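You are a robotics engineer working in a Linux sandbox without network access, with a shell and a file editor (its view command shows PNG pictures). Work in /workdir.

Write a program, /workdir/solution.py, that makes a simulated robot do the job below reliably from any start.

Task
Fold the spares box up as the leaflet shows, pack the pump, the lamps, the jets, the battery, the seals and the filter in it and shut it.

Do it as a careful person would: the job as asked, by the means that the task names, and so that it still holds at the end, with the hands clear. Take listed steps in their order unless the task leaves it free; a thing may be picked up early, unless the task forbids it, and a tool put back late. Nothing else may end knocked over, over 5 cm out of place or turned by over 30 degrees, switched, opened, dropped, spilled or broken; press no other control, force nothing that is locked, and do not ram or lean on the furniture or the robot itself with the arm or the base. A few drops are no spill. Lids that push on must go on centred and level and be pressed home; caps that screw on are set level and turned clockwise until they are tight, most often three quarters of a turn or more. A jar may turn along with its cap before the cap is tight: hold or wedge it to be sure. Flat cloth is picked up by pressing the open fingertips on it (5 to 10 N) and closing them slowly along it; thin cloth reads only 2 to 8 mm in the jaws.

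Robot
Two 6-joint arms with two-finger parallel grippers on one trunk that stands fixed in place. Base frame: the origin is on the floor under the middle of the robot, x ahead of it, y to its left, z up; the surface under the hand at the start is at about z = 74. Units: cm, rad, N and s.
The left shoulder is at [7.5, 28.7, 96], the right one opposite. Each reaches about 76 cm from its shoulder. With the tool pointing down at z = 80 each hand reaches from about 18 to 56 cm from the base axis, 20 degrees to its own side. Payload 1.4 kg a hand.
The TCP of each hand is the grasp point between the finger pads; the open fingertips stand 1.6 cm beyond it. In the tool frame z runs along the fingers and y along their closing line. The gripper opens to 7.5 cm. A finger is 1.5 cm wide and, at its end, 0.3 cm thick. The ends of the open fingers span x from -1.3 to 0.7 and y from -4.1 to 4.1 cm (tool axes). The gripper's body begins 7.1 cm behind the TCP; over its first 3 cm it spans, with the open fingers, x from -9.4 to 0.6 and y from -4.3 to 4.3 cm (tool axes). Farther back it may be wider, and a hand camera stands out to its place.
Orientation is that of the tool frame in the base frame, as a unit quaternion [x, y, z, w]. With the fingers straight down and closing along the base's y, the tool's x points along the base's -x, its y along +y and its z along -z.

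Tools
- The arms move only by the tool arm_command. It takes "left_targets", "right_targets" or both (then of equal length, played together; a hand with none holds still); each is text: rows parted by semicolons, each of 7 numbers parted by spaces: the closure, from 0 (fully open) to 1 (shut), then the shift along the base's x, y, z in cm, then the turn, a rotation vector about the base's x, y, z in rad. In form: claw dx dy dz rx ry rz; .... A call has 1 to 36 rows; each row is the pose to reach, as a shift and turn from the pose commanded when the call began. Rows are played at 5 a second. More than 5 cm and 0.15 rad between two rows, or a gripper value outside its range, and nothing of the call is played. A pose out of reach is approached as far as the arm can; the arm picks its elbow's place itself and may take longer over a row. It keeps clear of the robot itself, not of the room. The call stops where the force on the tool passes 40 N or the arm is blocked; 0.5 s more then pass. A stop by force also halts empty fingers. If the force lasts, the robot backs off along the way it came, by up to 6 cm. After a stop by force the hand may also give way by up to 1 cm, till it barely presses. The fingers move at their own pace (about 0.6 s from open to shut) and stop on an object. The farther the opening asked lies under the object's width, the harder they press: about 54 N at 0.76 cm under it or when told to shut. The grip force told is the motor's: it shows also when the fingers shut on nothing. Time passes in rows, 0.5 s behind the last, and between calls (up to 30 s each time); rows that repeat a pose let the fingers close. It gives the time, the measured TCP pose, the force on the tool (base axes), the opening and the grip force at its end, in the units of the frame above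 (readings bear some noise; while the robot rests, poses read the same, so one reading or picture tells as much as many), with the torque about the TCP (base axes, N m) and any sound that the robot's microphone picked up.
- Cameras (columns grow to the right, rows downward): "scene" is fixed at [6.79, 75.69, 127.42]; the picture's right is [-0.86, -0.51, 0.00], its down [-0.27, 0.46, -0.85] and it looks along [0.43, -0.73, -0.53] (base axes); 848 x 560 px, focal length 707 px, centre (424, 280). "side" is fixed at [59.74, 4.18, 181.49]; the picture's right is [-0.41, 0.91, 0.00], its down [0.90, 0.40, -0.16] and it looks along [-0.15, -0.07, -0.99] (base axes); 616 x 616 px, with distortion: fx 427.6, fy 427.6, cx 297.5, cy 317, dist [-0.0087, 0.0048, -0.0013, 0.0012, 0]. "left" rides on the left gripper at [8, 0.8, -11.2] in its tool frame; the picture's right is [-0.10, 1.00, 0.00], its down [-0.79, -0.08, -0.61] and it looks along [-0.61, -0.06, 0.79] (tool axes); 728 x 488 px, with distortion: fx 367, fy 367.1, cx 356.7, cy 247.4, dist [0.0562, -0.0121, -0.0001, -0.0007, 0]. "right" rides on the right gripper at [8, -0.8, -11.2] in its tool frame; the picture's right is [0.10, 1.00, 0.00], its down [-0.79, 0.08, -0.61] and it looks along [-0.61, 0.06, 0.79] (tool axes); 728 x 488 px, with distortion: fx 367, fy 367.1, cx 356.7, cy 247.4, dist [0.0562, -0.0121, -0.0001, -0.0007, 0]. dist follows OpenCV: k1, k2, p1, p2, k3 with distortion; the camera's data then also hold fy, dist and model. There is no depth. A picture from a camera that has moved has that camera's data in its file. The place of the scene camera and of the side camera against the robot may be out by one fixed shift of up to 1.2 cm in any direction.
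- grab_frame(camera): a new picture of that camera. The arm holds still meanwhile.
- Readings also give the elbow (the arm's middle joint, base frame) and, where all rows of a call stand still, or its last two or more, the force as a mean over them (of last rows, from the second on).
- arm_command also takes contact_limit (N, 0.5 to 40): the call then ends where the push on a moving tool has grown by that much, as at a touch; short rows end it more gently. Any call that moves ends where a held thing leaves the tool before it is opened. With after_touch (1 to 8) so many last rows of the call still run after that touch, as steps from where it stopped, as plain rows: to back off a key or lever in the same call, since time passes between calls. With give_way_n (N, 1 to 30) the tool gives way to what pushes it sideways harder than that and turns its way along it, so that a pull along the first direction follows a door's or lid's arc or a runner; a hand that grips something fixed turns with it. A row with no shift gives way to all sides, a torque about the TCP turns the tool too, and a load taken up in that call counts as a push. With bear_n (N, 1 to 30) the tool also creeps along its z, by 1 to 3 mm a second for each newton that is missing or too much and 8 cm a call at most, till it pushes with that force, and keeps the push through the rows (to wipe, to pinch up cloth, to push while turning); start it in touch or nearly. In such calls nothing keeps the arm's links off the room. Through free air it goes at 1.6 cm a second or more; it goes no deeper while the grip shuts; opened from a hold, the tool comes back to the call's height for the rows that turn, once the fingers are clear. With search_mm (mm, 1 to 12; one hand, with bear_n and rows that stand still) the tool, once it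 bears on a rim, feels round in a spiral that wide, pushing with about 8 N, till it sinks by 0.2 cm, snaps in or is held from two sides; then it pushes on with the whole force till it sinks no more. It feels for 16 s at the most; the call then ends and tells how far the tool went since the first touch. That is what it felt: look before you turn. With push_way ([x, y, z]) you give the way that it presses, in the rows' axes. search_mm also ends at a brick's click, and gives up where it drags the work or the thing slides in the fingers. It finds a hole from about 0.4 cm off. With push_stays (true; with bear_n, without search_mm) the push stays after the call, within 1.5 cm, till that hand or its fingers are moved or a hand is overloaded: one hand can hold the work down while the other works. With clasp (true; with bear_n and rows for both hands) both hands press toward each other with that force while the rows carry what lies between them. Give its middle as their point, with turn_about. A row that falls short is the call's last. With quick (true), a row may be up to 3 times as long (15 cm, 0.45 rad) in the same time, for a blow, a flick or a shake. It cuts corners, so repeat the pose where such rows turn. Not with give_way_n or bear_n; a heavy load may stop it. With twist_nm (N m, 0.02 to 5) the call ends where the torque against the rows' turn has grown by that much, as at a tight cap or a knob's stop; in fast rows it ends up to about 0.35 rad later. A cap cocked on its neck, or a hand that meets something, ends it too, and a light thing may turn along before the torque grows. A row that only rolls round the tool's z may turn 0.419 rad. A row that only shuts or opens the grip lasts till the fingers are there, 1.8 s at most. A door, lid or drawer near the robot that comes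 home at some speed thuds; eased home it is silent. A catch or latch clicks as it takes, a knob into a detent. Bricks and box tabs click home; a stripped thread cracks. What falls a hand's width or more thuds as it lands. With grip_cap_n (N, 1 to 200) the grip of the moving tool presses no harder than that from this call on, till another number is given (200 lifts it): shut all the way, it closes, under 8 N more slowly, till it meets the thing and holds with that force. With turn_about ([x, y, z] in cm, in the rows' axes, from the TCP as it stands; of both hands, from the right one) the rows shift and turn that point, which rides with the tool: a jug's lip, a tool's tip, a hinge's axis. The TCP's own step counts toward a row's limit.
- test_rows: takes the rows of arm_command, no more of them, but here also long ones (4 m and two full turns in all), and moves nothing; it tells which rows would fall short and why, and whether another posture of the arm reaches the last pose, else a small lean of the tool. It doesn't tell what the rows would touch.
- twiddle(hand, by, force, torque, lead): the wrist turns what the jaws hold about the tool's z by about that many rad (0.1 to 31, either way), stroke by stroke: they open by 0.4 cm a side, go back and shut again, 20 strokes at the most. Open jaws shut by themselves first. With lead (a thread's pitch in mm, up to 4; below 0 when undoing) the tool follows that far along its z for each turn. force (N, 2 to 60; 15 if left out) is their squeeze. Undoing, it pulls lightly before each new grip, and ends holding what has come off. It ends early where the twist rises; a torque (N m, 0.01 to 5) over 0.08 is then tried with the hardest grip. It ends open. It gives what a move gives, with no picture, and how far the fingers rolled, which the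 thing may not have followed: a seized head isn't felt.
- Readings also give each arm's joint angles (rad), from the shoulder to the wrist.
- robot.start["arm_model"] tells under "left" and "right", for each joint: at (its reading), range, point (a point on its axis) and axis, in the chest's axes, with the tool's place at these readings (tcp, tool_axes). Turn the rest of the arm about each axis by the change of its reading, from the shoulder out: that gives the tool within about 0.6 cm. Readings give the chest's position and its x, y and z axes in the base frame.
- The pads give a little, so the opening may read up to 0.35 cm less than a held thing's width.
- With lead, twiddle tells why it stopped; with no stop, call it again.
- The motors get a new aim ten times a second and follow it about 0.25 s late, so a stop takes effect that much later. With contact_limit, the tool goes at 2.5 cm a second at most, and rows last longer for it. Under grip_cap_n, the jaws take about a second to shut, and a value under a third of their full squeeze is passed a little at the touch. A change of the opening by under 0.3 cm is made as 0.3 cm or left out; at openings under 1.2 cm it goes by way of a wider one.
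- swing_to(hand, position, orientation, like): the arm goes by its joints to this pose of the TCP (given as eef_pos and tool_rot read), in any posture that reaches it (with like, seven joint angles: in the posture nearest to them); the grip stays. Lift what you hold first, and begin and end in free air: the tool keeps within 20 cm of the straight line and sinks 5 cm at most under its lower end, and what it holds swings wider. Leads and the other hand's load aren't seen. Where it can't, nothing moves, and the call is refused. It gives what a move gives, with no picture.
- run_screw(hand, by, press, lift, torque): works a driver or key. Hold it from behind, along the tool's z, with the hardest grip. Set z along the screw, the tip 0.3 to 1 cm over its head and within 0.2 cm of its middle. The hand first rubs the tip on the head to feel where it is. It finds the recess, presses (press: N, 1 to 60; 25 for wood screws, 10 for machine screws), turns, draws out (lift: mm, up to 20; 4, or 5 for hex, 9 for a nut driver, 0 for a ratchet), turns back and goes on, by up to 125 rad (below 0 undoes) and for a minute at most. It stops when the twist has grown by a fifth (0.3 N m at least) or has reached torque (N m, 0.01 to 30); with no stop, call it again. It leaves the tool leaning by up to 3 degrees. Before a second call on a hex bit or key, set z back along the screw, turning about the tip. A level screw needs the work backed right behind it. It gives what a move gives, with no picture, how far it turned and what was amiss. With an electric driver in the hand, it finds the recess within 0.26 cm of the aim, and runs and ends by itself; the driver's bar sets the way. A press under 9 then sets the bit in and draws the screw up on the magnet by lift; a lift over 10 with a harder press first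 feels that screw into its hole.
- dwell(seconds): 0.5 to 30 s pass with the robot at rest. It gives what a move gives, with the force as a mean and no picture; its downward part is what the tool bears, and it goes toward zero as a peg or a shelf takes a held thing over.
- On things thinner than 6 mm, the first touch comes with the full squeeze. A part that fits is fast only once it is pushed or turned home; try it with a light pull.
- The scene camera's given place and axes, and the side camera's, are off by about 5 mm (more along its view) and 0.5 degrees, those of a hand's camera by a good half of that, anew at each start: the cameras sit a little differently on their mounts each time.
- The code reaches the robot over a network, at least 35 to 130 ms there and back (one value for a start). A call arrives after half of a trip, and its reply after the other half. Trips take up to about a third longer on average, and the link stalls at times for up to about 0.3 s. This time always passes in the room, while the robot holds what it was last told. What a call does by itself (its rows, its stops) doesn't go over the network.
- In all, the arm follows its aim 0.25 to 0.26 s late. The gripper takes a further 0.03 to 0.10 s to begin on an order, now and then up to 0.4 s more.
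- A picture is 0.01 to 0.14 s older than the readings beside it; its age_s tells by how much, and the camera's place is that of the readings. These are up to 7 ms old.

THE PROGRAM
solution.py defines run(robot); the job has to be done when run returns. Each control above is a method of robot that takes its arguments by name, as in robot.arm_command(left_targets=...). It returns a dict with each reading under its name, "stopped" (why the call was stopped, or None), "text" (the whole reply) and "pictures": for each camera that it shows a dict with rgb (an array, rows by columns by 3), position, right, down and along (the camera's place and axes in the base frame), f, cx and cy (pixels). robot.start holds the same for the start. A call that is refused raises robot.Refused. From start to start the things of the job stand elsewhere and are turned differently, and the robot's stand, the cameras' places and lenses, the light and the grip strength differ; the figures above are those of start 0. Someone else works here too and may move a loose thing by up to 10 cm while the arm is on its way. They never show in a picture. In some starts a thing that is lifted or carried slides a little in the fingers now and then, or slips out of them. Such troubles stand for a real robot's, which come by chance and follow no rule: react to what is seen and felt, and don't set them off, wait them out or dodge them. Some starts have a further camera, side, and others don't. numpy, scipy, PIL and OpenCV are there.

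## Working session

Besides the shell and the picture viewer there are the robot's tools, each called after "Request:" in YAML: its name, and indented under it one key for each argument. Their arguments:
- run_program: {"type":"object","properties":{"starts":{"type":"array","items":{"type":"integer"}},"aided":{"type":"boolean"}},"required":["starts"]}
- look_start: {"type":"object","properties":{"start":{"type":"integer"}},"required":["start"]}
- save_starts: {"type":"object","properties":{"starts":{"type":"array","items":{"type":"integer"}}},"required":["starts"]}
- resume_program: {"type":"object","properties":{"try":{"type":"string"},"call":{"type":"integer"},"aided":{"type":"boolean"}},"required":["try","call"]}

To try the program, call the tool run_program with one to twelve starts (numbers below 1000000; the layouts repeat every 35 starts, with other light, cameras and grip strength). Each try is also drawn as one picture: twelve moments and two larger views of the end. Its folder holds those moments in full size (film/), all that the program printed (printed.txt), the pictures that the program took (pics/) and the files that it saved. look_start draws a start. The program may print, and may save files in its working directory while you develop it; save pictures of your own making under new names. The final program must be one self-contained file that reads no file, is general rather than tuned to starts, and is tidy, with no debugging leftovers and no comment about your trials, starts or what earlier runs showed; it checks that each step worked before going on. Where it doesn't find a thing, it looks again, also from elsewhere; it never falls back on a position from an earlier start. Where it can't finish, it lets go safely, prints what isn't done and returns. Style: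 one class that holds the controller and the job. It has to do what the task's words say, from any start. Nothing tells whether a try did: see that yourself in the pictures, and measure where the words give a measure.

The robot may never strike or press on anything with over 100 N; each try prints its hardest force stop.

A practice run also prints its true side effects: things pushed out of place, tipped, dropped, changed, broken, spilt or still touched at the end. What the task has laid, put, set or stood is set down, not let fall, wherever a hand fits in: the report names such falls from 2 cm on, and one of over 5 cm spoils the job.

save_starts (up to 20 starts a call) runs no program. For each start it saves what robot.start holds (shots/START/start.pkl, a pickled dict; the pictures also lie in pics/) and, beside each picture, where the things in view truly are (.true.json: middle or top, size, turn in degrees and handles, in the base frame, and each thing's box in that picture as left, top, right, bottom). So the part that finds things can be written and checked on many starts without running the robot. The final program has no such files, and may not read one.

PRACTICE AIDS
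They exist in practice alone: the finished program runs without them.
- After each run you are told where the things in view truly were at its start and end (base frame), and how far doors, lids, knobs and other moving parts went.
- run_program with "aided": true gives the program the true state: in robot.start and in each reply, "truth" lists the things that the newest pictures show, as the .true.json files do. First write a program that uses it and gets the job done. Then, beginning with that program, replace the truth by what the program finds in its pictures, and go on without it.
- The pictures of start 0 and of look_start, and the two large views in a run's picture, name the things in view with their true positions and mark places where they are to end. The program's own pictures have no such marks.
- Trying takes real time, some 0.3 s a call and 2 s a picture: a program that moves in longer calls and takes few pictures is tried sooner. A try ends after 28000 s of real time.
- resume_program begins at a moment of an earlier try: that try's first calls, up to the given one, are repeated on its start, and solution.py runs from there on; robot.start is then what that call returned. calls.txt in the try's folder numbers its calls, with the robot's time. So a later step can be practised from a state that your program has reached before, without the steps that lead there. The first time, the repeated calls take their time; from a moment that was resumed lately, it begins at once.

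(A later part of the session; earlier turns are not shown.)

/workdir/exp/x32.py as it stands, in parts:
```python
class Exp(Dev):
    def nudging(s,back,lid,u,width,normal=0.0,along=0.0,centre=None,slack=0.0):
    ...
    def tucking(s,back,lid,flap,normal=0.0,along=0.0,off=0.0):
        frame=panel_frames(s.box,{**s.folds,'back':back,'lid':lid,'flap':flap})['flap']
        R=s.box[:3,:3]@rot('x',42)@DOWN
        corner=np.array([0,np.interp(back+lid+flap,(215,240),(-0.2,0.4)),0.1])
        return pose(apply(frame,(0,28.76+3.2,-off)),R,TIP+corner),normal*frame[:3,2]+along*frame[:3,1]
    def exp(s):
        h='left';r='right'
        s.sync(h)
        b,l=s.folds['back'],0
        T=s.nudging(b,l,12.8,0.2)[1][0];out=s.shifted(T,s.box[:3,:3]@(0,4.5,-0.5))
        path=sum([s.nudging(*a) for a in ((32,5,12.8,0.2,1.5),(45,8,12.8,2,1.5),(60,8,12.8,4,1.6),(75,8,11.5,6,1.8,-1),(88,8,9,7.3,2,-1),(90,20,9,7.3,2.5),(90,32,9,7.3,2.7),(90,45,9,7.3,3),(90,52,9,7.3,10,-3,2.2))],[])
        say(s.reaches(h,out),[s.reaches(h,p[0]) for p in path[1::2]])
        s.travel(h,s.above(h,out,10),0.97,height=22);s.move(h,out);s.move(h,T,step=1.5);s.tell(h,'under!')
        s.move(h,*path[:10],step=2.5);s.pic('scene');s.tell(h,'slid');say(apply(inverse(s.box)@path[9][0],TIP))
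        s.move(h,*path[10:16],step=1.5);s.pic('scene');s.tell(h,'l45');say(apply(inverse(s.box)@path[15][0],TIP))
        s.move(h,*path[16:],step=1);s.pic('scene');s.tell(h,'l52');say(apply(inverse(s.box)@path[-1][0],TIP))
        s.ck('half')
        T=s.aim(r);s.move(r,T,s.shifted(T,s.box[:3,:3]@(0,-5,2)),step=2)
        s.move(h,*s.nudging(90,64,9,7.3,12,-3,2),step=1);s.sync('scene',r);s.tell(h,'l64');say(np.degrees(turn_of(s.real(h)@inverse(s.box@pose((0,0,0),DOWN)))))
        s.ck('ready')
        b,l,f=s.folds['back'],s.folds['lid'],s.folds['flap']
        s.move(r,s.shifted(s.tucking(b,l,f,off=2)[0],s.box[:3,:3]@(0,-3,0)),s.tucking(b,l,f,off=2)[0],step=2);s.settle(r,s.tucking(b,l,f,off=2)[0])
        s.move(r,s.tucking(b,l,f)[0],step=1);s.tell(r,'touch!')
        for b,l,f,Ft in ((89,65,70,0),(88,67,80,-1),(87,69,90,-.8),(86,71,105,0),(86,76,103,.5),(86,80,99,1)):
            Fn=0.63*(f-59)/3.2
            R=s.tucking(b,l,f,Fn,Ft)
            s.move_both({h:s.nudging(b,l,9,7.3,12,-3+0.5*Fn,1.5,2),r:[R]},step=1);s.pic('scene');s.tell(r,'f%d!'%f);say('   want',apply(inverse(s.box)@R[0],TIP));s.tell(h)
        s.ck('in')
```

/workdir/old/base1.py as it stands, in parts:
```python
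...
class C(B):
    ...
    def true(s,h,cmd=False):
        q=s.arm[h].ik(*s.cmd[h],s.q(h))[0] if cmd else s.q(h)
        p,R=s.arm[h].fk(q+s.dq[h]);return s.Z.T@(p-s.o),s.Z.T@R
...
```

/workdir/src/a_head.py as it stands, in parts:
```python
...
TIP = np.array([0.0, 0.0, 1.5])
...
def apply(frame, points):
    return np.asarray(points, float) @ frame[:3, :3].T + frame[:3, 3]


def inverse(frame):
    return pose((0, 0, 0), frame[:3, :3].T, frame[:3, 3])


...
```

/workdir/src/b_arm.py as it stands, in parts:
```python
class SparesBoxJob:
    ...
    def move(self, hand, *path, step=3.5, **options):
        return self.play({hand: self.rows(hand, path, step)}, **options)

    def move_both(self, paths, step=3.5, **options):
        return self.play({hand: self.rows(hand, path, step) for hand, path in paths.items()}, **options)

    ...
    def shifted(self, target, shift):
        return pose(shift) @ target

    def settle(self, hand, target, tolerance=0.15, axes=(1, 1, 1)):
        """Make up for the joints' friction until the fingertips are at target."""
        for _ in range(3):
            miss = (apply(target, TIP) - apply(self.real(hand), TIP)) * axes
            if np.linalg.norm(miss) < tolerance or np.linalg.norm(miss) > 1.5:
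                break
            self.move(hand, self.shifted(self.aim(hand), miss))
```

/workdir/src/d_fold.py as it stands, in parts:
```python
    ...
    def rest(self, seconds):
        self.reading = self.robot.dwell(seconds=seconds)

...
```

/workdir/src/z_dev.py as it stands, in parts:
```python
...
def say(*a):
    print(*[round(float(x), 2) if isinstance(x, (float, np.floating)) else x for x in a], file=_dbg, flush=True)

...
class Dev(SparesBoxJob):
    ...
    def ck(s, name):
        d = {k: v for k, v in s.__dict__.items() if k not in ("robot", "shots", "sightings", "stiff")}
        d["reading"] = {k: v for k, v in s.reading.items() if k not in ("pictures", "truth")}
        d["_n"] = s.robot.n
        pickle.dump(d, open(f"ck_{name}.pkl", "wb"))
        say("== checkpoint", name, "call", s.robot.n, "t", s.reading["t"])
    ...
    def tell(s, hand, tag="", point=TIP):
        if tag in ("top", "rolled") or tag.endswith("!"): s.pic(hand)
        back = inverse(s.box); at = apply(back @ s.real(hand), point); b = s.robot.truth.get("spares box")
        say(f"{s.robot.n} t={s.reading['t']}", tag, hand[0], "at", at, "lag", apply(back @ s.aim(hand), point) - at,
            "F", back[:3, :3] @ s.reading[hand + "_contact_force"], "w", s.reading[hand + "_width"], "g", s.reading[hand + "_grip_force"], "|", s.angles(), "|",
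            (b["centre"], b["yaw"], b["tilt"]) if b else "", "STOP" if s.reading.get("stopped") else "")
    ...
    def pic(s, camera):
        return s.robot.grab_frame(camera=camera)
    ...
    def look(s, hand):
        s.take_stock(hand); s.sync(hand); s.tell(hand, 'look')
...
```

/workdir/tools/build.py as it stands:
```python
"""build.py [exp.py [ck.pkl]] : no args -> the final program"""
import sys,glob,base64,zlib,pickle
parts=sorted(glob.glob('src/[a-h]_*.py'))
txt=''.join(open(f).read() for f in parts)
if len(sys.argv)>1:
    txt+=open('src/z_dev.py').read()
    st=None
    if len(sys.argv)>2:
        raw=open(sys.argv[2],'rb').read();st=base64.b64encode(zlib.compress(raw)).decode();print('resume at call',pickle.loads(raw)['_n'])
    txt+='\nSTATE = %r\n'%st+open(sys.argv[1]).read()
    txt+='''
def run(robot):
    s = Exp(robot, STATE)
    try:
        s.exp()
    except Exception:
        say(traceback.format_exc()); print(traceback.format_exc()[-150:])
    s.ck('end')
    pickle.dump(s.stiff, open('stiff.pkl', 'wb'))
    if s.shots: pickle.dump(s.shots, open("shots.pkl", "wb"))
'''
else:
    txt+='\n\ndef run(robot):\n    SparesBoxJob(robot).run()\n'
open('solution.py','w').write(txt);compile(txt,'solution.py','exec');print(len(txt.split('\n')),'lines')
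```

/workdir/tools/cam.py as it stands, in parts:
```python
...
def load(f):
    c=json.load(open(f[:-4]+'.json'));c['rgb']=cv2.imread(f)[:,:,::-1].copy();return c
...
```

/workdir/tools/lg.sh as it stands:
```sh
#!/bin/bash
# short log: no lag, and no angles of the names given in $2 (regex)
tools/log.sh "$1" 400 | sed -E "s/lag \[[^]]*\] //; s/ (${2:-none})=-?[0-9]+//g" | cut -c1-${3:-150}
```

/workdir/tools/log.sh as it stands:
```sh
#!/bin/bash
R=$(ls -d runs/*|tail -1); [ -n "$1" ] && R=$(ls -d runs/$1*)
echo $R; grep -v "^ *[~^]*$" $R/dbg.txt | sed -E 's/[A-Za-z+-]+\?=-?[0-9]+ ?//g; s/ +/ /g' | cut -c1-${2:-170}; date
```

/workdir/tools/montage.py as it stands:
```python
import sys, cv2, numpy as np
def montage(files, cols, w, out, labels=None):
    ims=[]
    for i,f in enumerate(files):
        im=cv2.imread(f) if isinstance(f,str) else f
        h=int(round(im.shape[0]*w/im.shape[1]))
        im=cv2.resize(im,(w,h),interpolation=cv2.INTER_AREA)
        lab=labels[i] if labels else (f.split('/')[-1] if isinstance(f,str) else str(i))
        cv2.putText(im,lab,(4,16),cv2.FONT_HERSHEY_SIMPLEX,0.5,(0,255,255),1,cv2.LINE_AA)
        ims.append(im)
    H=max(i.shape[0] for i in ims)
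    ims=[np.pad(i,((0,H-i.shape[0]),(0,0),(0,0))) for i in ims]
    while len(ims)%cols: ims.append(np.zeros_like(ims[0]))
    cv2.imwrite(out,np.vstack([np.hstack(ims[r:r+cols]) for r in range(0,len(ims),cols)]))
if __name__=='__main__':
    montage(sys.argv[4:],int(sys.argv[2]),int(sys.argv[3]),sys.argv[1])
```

```bash
cd /workdir && python3 - <<'E'
t=open('exp/x32.py').read()
i=t.index("    def exp(s):")
t=t[:i].replace('28.76+3.2','28.76+3.5')+'''    def exp(s):
        h='left';r='right'
        b,l,f=s.folds['back'],s.folds['lid'],s.folds['flap']
        s.move(h,*s.nudging(90,64,9,7.3,7,-1,2),step=1)
        s.move(r,s.shifted(s.tucking(b,l,f,off=2)[0],s.box[:3,:3]@(0,-3,0)),s.tucking(b,l,f,off=2)[0],step=2);s.settle(r,s.tucking(b,l,f,off=2)[0])
        s.move(r,s.tucking(b,l,f)[0],step=1);s.tell(r,'touch!')
        for b,l,f,N in ((89,64,70,4),(88,64,80,4),(87,65,90,5),(86,66,106,8),(86,72,106,9),(86,77,103,9),(86,80,99,9)):
            Fn=0.5*(f-59)/3.5
            R=s.tucking(b,l,f,Fn,0)
            s.move_both({h:s.nudging(b,l,9,7.3,N,0.3*Fn,1.5,4),r:[R]},step=1);s.pic('scene');s.tell(r,'f%d!'%f);say('   want',apply(inverse(s.box)@R[0],TIP));s.tell(h)
        s.ck('in')
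'''
open('exp/x33.py','w').write(t)
E
python3 tools/build.py exp/x33.py runs/072_start10/ck_ready.pkl
```

```text
resume at call 472
1069 lines
```

Request:
resume_program:
  try: "runs/072_start10"
  call: 472
  aided: true

```text
start 10: the program ran to its end; ended at 818 s after 27 calls; force stops 0; side effects: spares box lid is still touched; spares box flap is still touched; picture: runs/073_start10/film.png
truly, at the start (base frame, cm): spares box middle [34.9, 1.3, 74.1], turned -9.0 degrees; pump middle [64.8, 42.1, 75.0], turned -92.0 degrees; spares box inside top [34.9, 1.5, 74.3], turned -9.0 degrees; lamps middle [21.8, 36.0, 74.8], turned 100.0 degrees; jets middle [48.6, 41.2, 74.9], turned -56.0 degrees; battery middle [47.7, -23.5, 75.0], turned -49.0 degrees; seals middle [22.6, -26.4, 74.8], turned 124.0 degrees; filter middle [32.2, -39.1, 75.0], turned -131.0 degrees; spares box left back ear middle [23.9, 13.9, 74.1], turned to 0.0 degrees (shut 90.0, open 0.0); spares box back wall middle [36.5, 12.0, 74.1], turned to -0.0 degrees (shut 90.0, open 0.0); spares box left lid wing middle [26.5, 24.3, 74.1], turned to 0.0 degrees (shut 90.0, open 0.0); spares box lid middle [38.1, 22.2, 74.1], turned to 0.0 degrees (shut 90.0, open 0.0); spares box left side middle [22.2, 3.3, 74.1], turned to 0.0 degrees (shut 90.0, open 0.0); spares box lid flap middle [39.6, 32.0, 74.1], turned to 0.0 degrees (shut 90.0, open 0.0); spares box right back ear middle [49.2, 10.0, 74.1], turned to 0.0 degrees (shut 90.0, open 0.0); spares box right lid wing middle [49.7, 20.8, 74.1], turned to 0.0 degrees (shut 90.0, open 0.0)
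truly, at the end (base frame, cm): spares box middle [39.2, 3.5, 74.1], turned -5.0 degrees; pump middle [64.8, 42.1, 75.0], turned -92.0 degrees; spares box inside top [39.2, 3.7, 74.3], turned -5.0 degrees; lamps middle [21.8, 36.0, 74.8], turned 100.0 degrees; jets middle [48.6, 41.2, 74.9], turned -56.0 degrees; battery middle [48.1, -23.8, 75.0], turned -53.0 degrees; seals middle [22.6, -26.4, 74.8], turned 124.0 degrees; filter middle [32.2, -39.1, 75.0], turned -131.0 degrees; spares box lid flap middle [38.7, -2.5, 82.6], turned to 115.6 degrees (shut 90.0, open 0.0); spares box wall top middle [38.5, -4.3, 79.5], turned to 84.9 degrees (shut 90.0, open 0.0); spares box lid middle [39.3, 4.5, 82.1], turned to 69.0 degrees (shut 90.0, open 0.0); spares box inner wall middle [38.5, -3.9, 76.9], turned to 94.3 degrees (shut 90.0, open 0.0); spares box front wall middle [38.5, -4.6, 76.8], turned to 89.5 degrees (shut 90.0, open 0.0); spares box back wall middle [39.9, 11.6, 76.8], turned to 90.5 degrees (shut 90.0, open 0.0); spares box right front ear middle [45.7, -4.9, 76.9], turned to 89.6 degrees (shut 90.0, open 0.0); spares box right back ear middle [47.1, 10.7, 76.9], turned to 90.0 degrees (shut 90.0, open 0.0)
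truly, parts that move: spares box left back ear turns from 90 (shut) to 0 (open) degrees: 0 at the start, 0 to 90.1 on the way, 90 at the end; spares box back wall turns from 90 (shut) to 0 (open) degrees: -0 at the start, -0 to 90.5 on the way, 90.5 at the end; spares box left lid wing turns from 90 (shut) to 0 (open) degrees: 0 at the start, 0 to 91.5 on the way, 91.5 at the end; spares box lid turns from 90 (shut) to 0 (open) degrees: 0 at the start, -0.3 to 69 on the way, 69 at the end; spares box left side turns from 90 (shut) to 0 (open) degrees: 0 at the start, 0 to 89 on the way, 89 at the end; spares box lid flap turns from 90 (shut) to 0 (open) degrees: 0 at the start, 0 to 119.9 on the way, 115.6 at the end; spares box right back ear turns from 90 (shut) to 0 (open) degrees: 0 at the start, 0 to 90.1 on the way, 90 at the end; spares box right lid wing turns from 90 (shut) to 0 (open) degrees: 0 at the start, 0 to 87.5 on the way, 87.5 at the end
```

```bash
cd /workdir && tools/lg.sh "" 'top|in|fr|S.|F.|B.|W.' 170 | sed -E 's/\| \| /| /; s/(l at.*w [0-9.]+).*/\1/'
```

```text
runs/073_start10
478 t=809.7 touch! r at [ 0.01 -8.68 11.17] F [-2.16 -0.58 0.3 ] w 0.31 g 0.1 | lid=63 flap=58 bk=90 | ([39.2, 3.6, 74.1], -5.0, 0) 
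481 t=811.0 f70! r at [-0.1 -8.23 10.33] F [-0.05 -0.61 0.7 ] w 0.31 g 0.0 | lid=62 flap=65 bk=90 | ([39.2, 3.5, 74.1], -5.0, 0) 
 want [-0. -8.11 10.21]
481 t=811.0 l at [0.03 3.56 8.53] F [-0.15 -0.61 0.7 ] w 7.28
484 t=812.0 f80! r at [-0.12 -7.73 9.8 ] F [-0.69 -1.36 1. ] w 0.31 g 0.0 | lid=62 flap=76 bk=90 | ([39.2, 3.5, 74.1], -5.0, 0) 
 want [ 0. -7.67 9.91]
484 t=812.0 l at [0.05 3.64 8.55] F [-2.66 0.58 1. ] w 7.28
487 t=813.1 f90! r at [-0.12 -6.98 9.5 ] F [-1.15 -3.01 0.9 ] w 0.31 g 0.1 | lid=62 flap=90 bk=90 | ([39.2, 3.5, 74.1], -5.0, 0) 
 want [-0. -7.22 9.42]
487 t=813.1 l at [0.01 3.52 8.58] F [0.8 1.17 2.2 ] w 7.28
490 t=814.2 f106! r at [ 0.05 -5.54 9.69] F [ 1.48 -2.08 0. ] w 0.31 g 0.0 | lid=56 flap=113 bk=90 | ([39.2, 3.5, 74.1], -5.0, 0) 
 want [ 0. -6.23 9.04]
490 t=814.2 l at [0.05 3.56 8.77] F [2.25 5.51 4.4 ] w 7.28
493 t=815.5 f106! r at [ 0.22 -5.37 8.51] F [ 1.89 -2.15 -1. ] w 0.31 g 0.0 | lid=61 flap=120 bk=90 | ([39.2, 3.5, 74.1], -5.0, 0) 
 want [ 0. -6.54 7.52]
493 t=815.5 l at [0.01 3.37 8.31] F [-0.75 2.95 4.1 ] w 7.28
496 t=816.6 f103! r at [ 0.12 -5.68 7.35] F [ 0.5 -2.37 -0.5 ] w 0.31 g 0.0 | lid=66 flap=118 bk=90 | ([39.2, 3.5, 74.1], -5.0, 0) 
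 want [-0. -6.87 6.25]
496 t=816.6 l at [0. 3.12 7.98] F [-3.78 3.19 4.9 ] w 7.28
499 t=817.7 f99! r at [ 0.18 -6.02 6.67] F [ 0.76 -0.64 -1.2 ] w 0.31 g 0.1 | lid=69 flap=116 bk=90 | ([39.2, 3.5, 74.1], -5.0, 0) 
 want [ 0. -7.14 5.48]
499 t=817.7 l at [-0.04 3.01 7.69] F [-3.36 2.93 4.8 ] w 7.28
== checkpoint in call 499 t 817.7
== checkpoint end call 499 t 817.7
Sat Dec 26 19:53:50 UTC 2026
```

```bash
cd /workdir && python3 - <<'E'
t=open('exp/x33.py').read()
i=t.index("    def exp(s):")
t=t[:i]+'''    def exp(s):
        h='left';r='right'
        b,l,f=s.folds['back'],s.folds['lid'],s.folds['flap']
        s.move(h,*s.nudging(90,64,9,7.3,7,-1,2),step=1)
        s.move(r,s.shifted(s.tucking(b,l,f,off=2)[0],s.box[:3,:3]@(0,-3,0)),s.tucking(b,l,f,off=2)[0],step=2);s.settle(r,s.tucking(b,l,f,off=2)[0])
        s.move(r,s.tucking(b,l,f)[0],step=1);s.tell(r,'touch!')
        for b,l,f,N in ((90,64,72,5),(90,65,88,5),(90,67,106,6),(90,72,106,7),(90,77,104,8),(89,80,100,8)):
            Fn=0.3*(f-59)/3.5
            R=s.tucking(b,l,f,Fn,0.6)
            s.move_both({h:s.nudging(b,l,9,7.3,N,0.3*Fn,1.5,3),r:[R]},step=1);s.pic('scene');s.tell(r,'f%d!'%f);say('   want',apply(inverse(s.box)@R[0],TIP));s.tell(h)
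        s.ck('in')
        T=s.shifted(R[0],s.box[:3,:3]@(0,-1.2,0.6))
        s.move_both({h:s.nudging(90,82,9,7.3,10,0,4),r:[T,s.shifted(T,s.box[:3,:3]@(0,-4,4))]},step=1);s.pic('scene');s.tell(r,'off!')
        s.move(h,*s.nudging(90,90,9,7.3,16,0,8),step=1);s.pic('scene');s.tell(h,'down!')
        s.rest(5)
        T=s.nudging(90,90,9,7.3)[1][0]
        s.move(h,T,s.shifted(T,(0,0,8)),step=1.5);s.pic('scene');s.look(h)
        s.ck('shut')
        for k in range(3): s.rest(20);s.pic('scene');s.look(h)
'''
open('exp/x34.py','w').write(t)
E
python3 tools/build.py exp/x34.py runs/072_start10/ck_ready.pkl
```

```text
resume at call 472
1077 lines
```

Request:
resume_program:
  try: "runs/072_start10"
  call: 472
  aided: true

```text
start 10: the program ran to its end; ended at 892 s after 44 calls; force stops 0; side effects: none; picture: runs/074_start10/film.png
truly, at the start (base frame, cm): spares box middle [34.9, 1.3, 74.1], turned -9.0 degrees; pump middle [64.8, 42.1, 75.0], turned -92.0 degrees; spares box inside top [34.9, 1.5, 74.3], turned -9.0 degrees; lamps middle [21.8, 36.0, 74.8], turned 100.0 degrees; jets middle [48.6, 41.2, 74.9], turned -56.0 degrees; battery middle [47.7, -23.5, 75.0], turned -49.0 degrees; seals middle [22.6, -26.4, 74.8], turned 124.0 degrees; filter middle [32.2, -39.1, 75.0], turned -131.0 degrees; spares box left back ear middle [23.9, 13.9, 74.1], turned to 0.0 degrees (shut 90.0, open 0.0); spares box back wall middle [36.5, 12.0, 74.1], turned to -0.0 degrees (shut 90.0, open 0.0); spares box left lid wing middle [26.5, 24.3, 74.1], turned to 0.0 degrees (shut 90.0, open 0.0); spares box lid middle [38.1, 22.2, 74.1], turned to 0.0 degrees (shut 90.0, open 0.0); spares box left side middle [22.2, 3.3, 74.1],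 turned to 0.0 degrees (shut 90.0, open 0.0); spares box lid flap middle [39.6, 32.0, 74.1], turned to 0.0 degrees (shut 90.0, open 0.0); spares box right back ear middle [49.2, 10.0, 74.1], turned to 0.0 degrees (shut 90.0, open 0.0); spares box right lid wing middle [49.7, 20.8, 74.1], turned to 0.0 degrees (shut 90.0, open 0.0)
truly, at the end (base frame, cm): spares box middle [39.2, 3.6, 74.1], turned -5.0 degrees; pump middle [64.8, 42.1, 75.0], turned -92.0 degrees; lamps middle [21.8, 36.0, 74.8], turned 100.0 degrees; jets middle [48.6, 41.2, 74.9], turned -56.0 degrees; battery middle [48.1, -23.8, 75.0], turned -53.0 degrees; seals middle [22.6, -26.4, 74.8], turned 124.0 degrees; filter middle [32.2, -39.1, 75.0], turned -131.0 degrees; spares box wall top middle [38.5, -4.2, 79.5], turned to 84.9 degrees (shut 90.0, open 0.0); spares box front wall middle [38.5, -4.5, 76.8], turned to 89.5 degrees (shut 90.0, open 0.0); spares box inner wall middle [38.5, -3.8, 76.9], turned to 94.3 degrees (shut 90.0, open 0.0); spares box lid flap middle [38.6, -3.4, 76.8], turned to 86.0 degrees (shut 90.0, open 0.0); spares box lid middle [39.3, 4.3, 79.3], turned to 93.8 degrees (shut 90.0, open 0.0); spares box back wall middle [39.9, 11.8, 76.8], turned to 87.7 degrees (shut 90.0, open 0.0); spares box left lid wing middle [29.6, 4.9, 77.2], turned to 90.7 degrees (shut 90.0, open 0.0); spares box right lid wing middle [49.0, 3.2, 77.2], turned to 88.0 degrees (shut 90.0, open 0.0); spares box left side middle [29.1, 4.5, 76.8], turned to 89.5 degrees (shut 90.0, open 0.0)
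truly, parts that move: spares box left back ear turns from 90 (shut) to 0 (open) degrees: 0 at the start, 0 to 90.1 on the way, 90.1 at the end; spares box back wall turns from 90 (shut) to 0 (open) degrees: -0 at the start, -0 to 90.5 on the way, 87.7 at the end; spares box left lid wing turns from 90 (shut) to 0 (open) degrees: 0 at the start, 0 to 91.5 on the way, 90.7 at the end; spares box lid turns from 90 (shut) to 0 (open) degrees: 0 at the start, 0 to 93.8 on the way, 93.8 at the end; spares box left side turns from 90 (shut) to 0 (open) degrees: 0 at the start, 0 to 89.5 on the way, 89.5 at the end; spares box lid flap turns from 90 (shut) to 0 (open) degrees: 0 at the start, 0 to 105.9 on the way, 86 at the end; spares box right back ear turns from 90 (shut) to 0 (open) degrees: 0 at the start, 0 to 90.1 on the way, 90.1 at the end; spares box right lid wing turns from 90 (shut) to 0 (open) degrees: 0 at the start, 0 to 88 on the way, 88 at the end
```

```bash
cd /workdir && tools/lg.sh "" 'top|in|fr|S.|F.|B.|W.' 170 | sed -E 's/\| \| /| /; s/([0-9] l at.*w [0-9.]+).*/\1/'
```

```text
runs/074_start10
479 t=810.4 touch! r at [ 0.15 -8.69 11.05] F [-1.22 -1.01 0. ] w 0.31 g 0.0 | lid=63 flap=58 bk=90 | ([39.2, 3.6, 74.1], -5.0, 0) 
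482 t=811.4 f72! r at [ 0.05 -8.54 9.62] F [-0.19 -1.32 1.5 ] w 0.31 g 0.4 | lid=65 flap=63 bk=90 | ([39.2, 3.6, 74.1], -5.0, 0) 
 want [ 0. -8.26 9.79]
482 t=811.4 l at [0.04 3.58 8.26] F [0.45 1.84 3.2 ] w 7.28
485 t=812.6 f88! r at [ 0.03 -7.87 8.69] F [ 0.05 -1.8 0.6 ] w 0.31 g 0.1 | lid=66 flap=79 bk=90 | ([39.2, 3.6, 74.1], -5.0, 0) 
 want [ 0. -7.8 8.68]
485 t=812.6 l at [-0.01 3.56 8.2 ] F [-0.84 0.43 1.6 ] w 7.28
488 t=813.6 f106! r at [ 0.03 -6.7 8.16] F [-0.76 -2.87 1.6 ] w 0.31 g 0.1 | lid=66 flap=100 bk=90 | ([39.2, 3.6, 74.1], -5.0, 0) 
 want [ 0. -6.87 7.79]
488 t=813.6 l at [0. 3.41 8.15] F [-0.58 2.16 2.9 ] w 7.28
491 t=814.8 f106! r at [ 0.05 -6.64 6.9 ] F [ 0.16 -1.89 0.6 ] w 0.31 g 0.1 | lid=68 flap=105 bk=90 | ([39.2, 3.6, 74.1], -5.0, 0) 
 want [ 0. -7.04 6.5 ]
491 t=814.8 l at [-0.05 3.25 7.77] F [-2.04 2.84 3. ] w 7.28
494 t=816.4 f104! r at [ 0.09 -6.6 5.77] F [ 0.49 -2.27 1.2 ] w 0.18 g 0.0 | lid=73 flap=106 bk=90 | ([39.2, 3.6, 74.1], -5.0, 0) 
 want [ 0. -7.21 5.21]
494 t=816.4 l at [0.02 3.11 7.38] F [-0.57 3.16 4.7 ] w 7.28
497 t=817.3 f100! r at [ 0.12 -6.65 5.78] F [-1.42 -2.23 1.7 ] w 0.16 g 0.0 | lid=74 flap=106 bk=90 | ([39.2, 3.6, 74.1], -5.0, 0) 
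 want [-0. -7.35 4.69]
497 t=817.3 l at [0.01 3.04 7.31] F [1.27 2.82 5.2 ] w 7.28
== checkpoint in call 497 t 817.3
500 t=819.8 off! r at [ -0.08 -12.57 8.98] F [ 0.36 0.53 -1.7 ] w 0.21 g 0.0 | lid=85 flap=92 bk=87 | ([39.2, 3.5, 74.1], -5.0, 0) 
503 t=821.3 down! l at [0.06 3.4 5.73] F [-1.24 -1.91 13.2 ] w 7.25 g 0.1 | lid=94 flap=86 bk=88 | ([39.2, 3.5, 74.1], -5.0, 0) 
507 t=829.8 look l at [-0.13 3.22 13.87] F [-0.97 -0.38 0. ] w 7.28 g 0.0 | lid=94 flap=86 bk=88 | ([39.2, 3.6, 74.1], -5.0, 0) 
== checkpoint shut call 507 t 829.8
510 t=850.5 look l at [-0.08 3.25 13.94] F [-0.52 0.26 0.4 ] w 7.28 g 0.0 | lid=94 flap=86 bk=88 | ([39.2, 3.6, 74.1], -5.0, 0) 
513 t=871.1 look l at [-0.07 3.24 14.02] F [0. 0. 0.4] w 7.28 g 0.1 | lid=94 flap=86 bk=88 | ([39.2, 3.6, 74.1], -5.0, 0) 
516 t=891.8 look l at [-0.06 3.24 14.1 ] F [-0.05 -0.61 0. ] w 7.28 g 0.0 | lid=94 flap=86 bk=88 | ([39.2, 3.6, 74.1], -5.0, 0) 
== checkpoint end call 516 t 891.8
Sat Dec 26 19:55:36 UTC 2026
```

```bash
cd /workdir
F=$(ls runs/074_start10/pics/*scene.png | tail -1); G=$(ls runs/074_start10/pics/*right.png | tail -3|head -1); python3 tools/montage.py tmp/m.png 2 640 $F $G
```

```text
(no output)
```

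View /workdir/tmp/m.png

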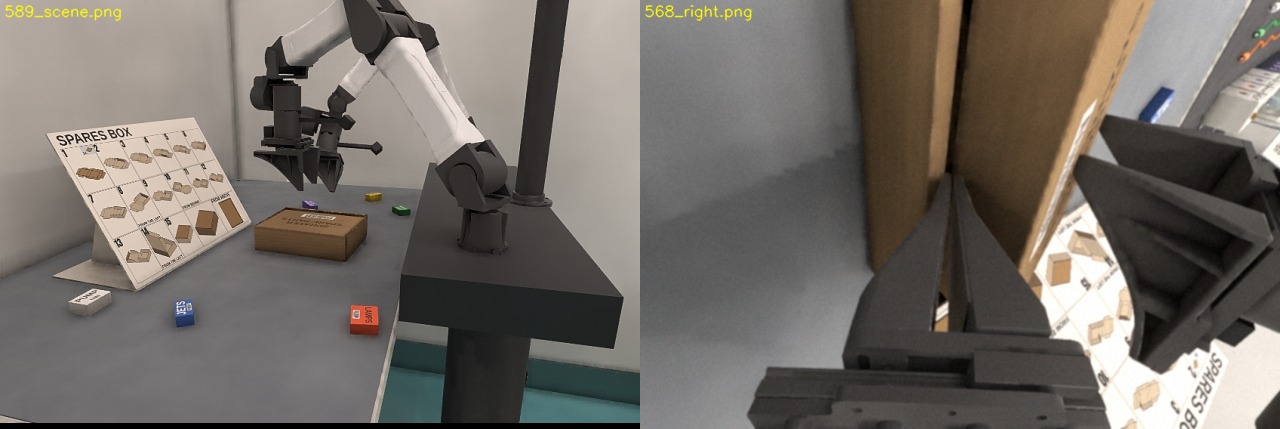

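```bash
cd /workdir && cat > tmp/t.py <<'E'
import json,glob,numpy as np
for n in range(35):
    T={}
    for f in glob.glob(f'shots/{n}/pics/*.true.json'):
        for t in json.load(open(f))['things']: T[t['name']]=t
    b=T['spares box']
    print(n,'S' if glob.glob(f'shots/{n}/pics/*side.png') else '-','box %.0f,%.0f,%.0f'%(*b['centre'][:2],b['yaw']),' '.join('%s %.0f,%.0f'%(k[:2],*T[k]['centre'][:2]) if k in T else k[:2]+' ?' for k in ('pump','lamps','jets','battery','seals','filter')))
E
python3 tmp/t.py; ls shots/0/pics
```

```text
0 S box 49,-3,12 pu 39,40 la 67,22 je 44,35 ba 47,-29 se 32,-30 fi 57,-44
1 S box 44,-2,-2 pu 28,37 la 47,41 je 59,39 ba 62,-29 se 39,-31 fi 53,-47
2 S box 44,-4,0 pu 41,38 la 56,43 je 56,32 ba 28,-23 se 67,-32 fi 40,-29
3 S box 43,12,1 pu 71,43 la 44,57 je 60,52 ba 40,-32 se 37,-21 fi 50,-16
4 S box 48,1,-35 pu 37,29 la 52,40 je 70,52 ba 49,-38 se 35,-21 fi 51,-29
5 S box 53,1,17 pu 42,40 la 68,32 je 30,24 ba 57,-28 se 54,-40 fi 70,-24
6 S box 46,-2,33 pu 35,44 la 47,34 je 43,42 ba 43,-37 se 64,-38 fi 64,-22
7 S box 44,-2,-2 pu 70,34 la 42,38 je 31,36 ba 65,-43 se 53,-44 fi 45,-30
8 S box 45,-8,45 pu 36,27 la 58,24 je 55,43 ba 36,-43 se 37,-35 fi 51,-33
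9 S box 46,-10,-31 pu 41,30 la 39,22 je 40,47 ba 58,-39 se 36,-32 fi 46,-49
10 S box 35,1,-9 pu 65,42 la 22,36 je 49,41 ba 48,-24 se 23,-26 fi 32,-39
11 S box 29,-8,7 pu 45,24 la 23,39 je 58,35 ba 51,-44 se 43,-37 fi 37,-31
12 S box 50,11,146 pu 32,30 la 43,39 je 59,40 ba 30,-27 se 52,-27 fi 69,-27
13 S box 42,7,169 pu 40,34 la 45,53 je 64,32 ba 69,-26 se 50,-30 fi 34,-35
14 S box 46,-4,15 pu 53,30 la 69,39 je 71,30 ba 54,-38 se 34,-34 fi 44,-43
15 S box 36,-16,-2 pu 34,37 la 24,40 je 31,23 ba 24,-47 se 22,-38 fi 39,-46
16 S box 34,-18,-17 pu 45,26 la 32,34 je 40,38 ba 37,-55 se 27,-49 fi 58,-26
17 S box 42,-6,-19 pu 37,35 la 50,42 je 60,36 ba 70,-21 se 52,-44 fi 35,-36
18 S box 48,3,11 pu 38,46 la 58,53 je 55,44 ba 46,-23 se 53,-30 fi 45,-37
19 S box 43,-10,-16 pu 72,33 la 29,16 je 40,43 ba 54,-41 se 28,-33 fi 53,-33
20 S box 48,-16,-5 pu 51,31 la 59,26 je 72,34 ba 64,-42 se 47,-50 fi 71,-38
21 S box 50,6,32 pu 57,52 la 46,55 je 65,43 ba 74,-18 se 50,-24 fi 72,4
22 S box 47,9,-6 pu 40,54 la 56,48 je 75,33 ba 66,-11 se 67,-21 fi 47,-30
23 S box 47,-1,-3 pu 29,28 la 41,54 je 29,42 ba 32,-24 se 32,-38 fi 46,-25
24 S box 36,10,2 pu 61,39 la 48,45 je 29,52 ba 33,-22 se 64,-27 fi 41,-27
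25 S box 42,-1,-1 pu 52,45 la 41,47 je 29,46 ba 52,-35 se 72,-11 fi 60,-30
26 S box 49,8,19 pu 35,45 la 50,57 je 64,27 ba 62,-20 se 41,-30 fi 68,-28
27 S box 40,-15,-13 pu 30,29 la 35,21 je 56,26 ba 61,-36 se 47,-55 fi 50,-47
28 S box 48,-14,-8 pu 51,42 la 71,16 je 40,31 ba 55,-43 se 42,-48 fi 32,-32
29 S box 38,4,-30 pu 47,53 la 58,40 je 34,36 ba 33,-27 se 25,-24 fi 59,-25
30 S box 41,-13,3 pu 43,43 la 43,26 je 56,35 ba 44,-44 se 28,-45 fi 59,-34
31 S box 40,6,141 pu 52,29 la 42,44 je 55,42 ba 56,-23 se 47,-29 fi 53,-33
32 S box 49,14,34 pu 47,56 la 54,46 je 76,40 ba 63,-9 se 43,-30 fi 67,-20
33 S box 45,10,169 pu 55,40 la 51,48 je 41,37 ba 36,-36 se 33,-28 fi 58,-21
34 S box 51,-5,-14 pu 48,40 la 69,29 je 56,33 ba 51,-35 se 42,-34 fi 62,-32
000_left.json
000_left.png
000_left.true.json
000_right.json
000_right.png
000_right.true.json
000_scene.json
000_scene.png
000_scene.true.json
000_side.json
000_side.png
000_side.true.json
```

```bash
cd /workdir && ls shots | wc -l; for n in $(seq 35 39); do ls shots/$n/pics | grep -c side; done | tr '\n' ' '; python3 tools/montage.py tmp/m.png 5 380 $(for n in $(seq 0 34); do echo shots/$n/pics/000_scene.png; done)
```

```text
40
3 3 3 3 3 
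```

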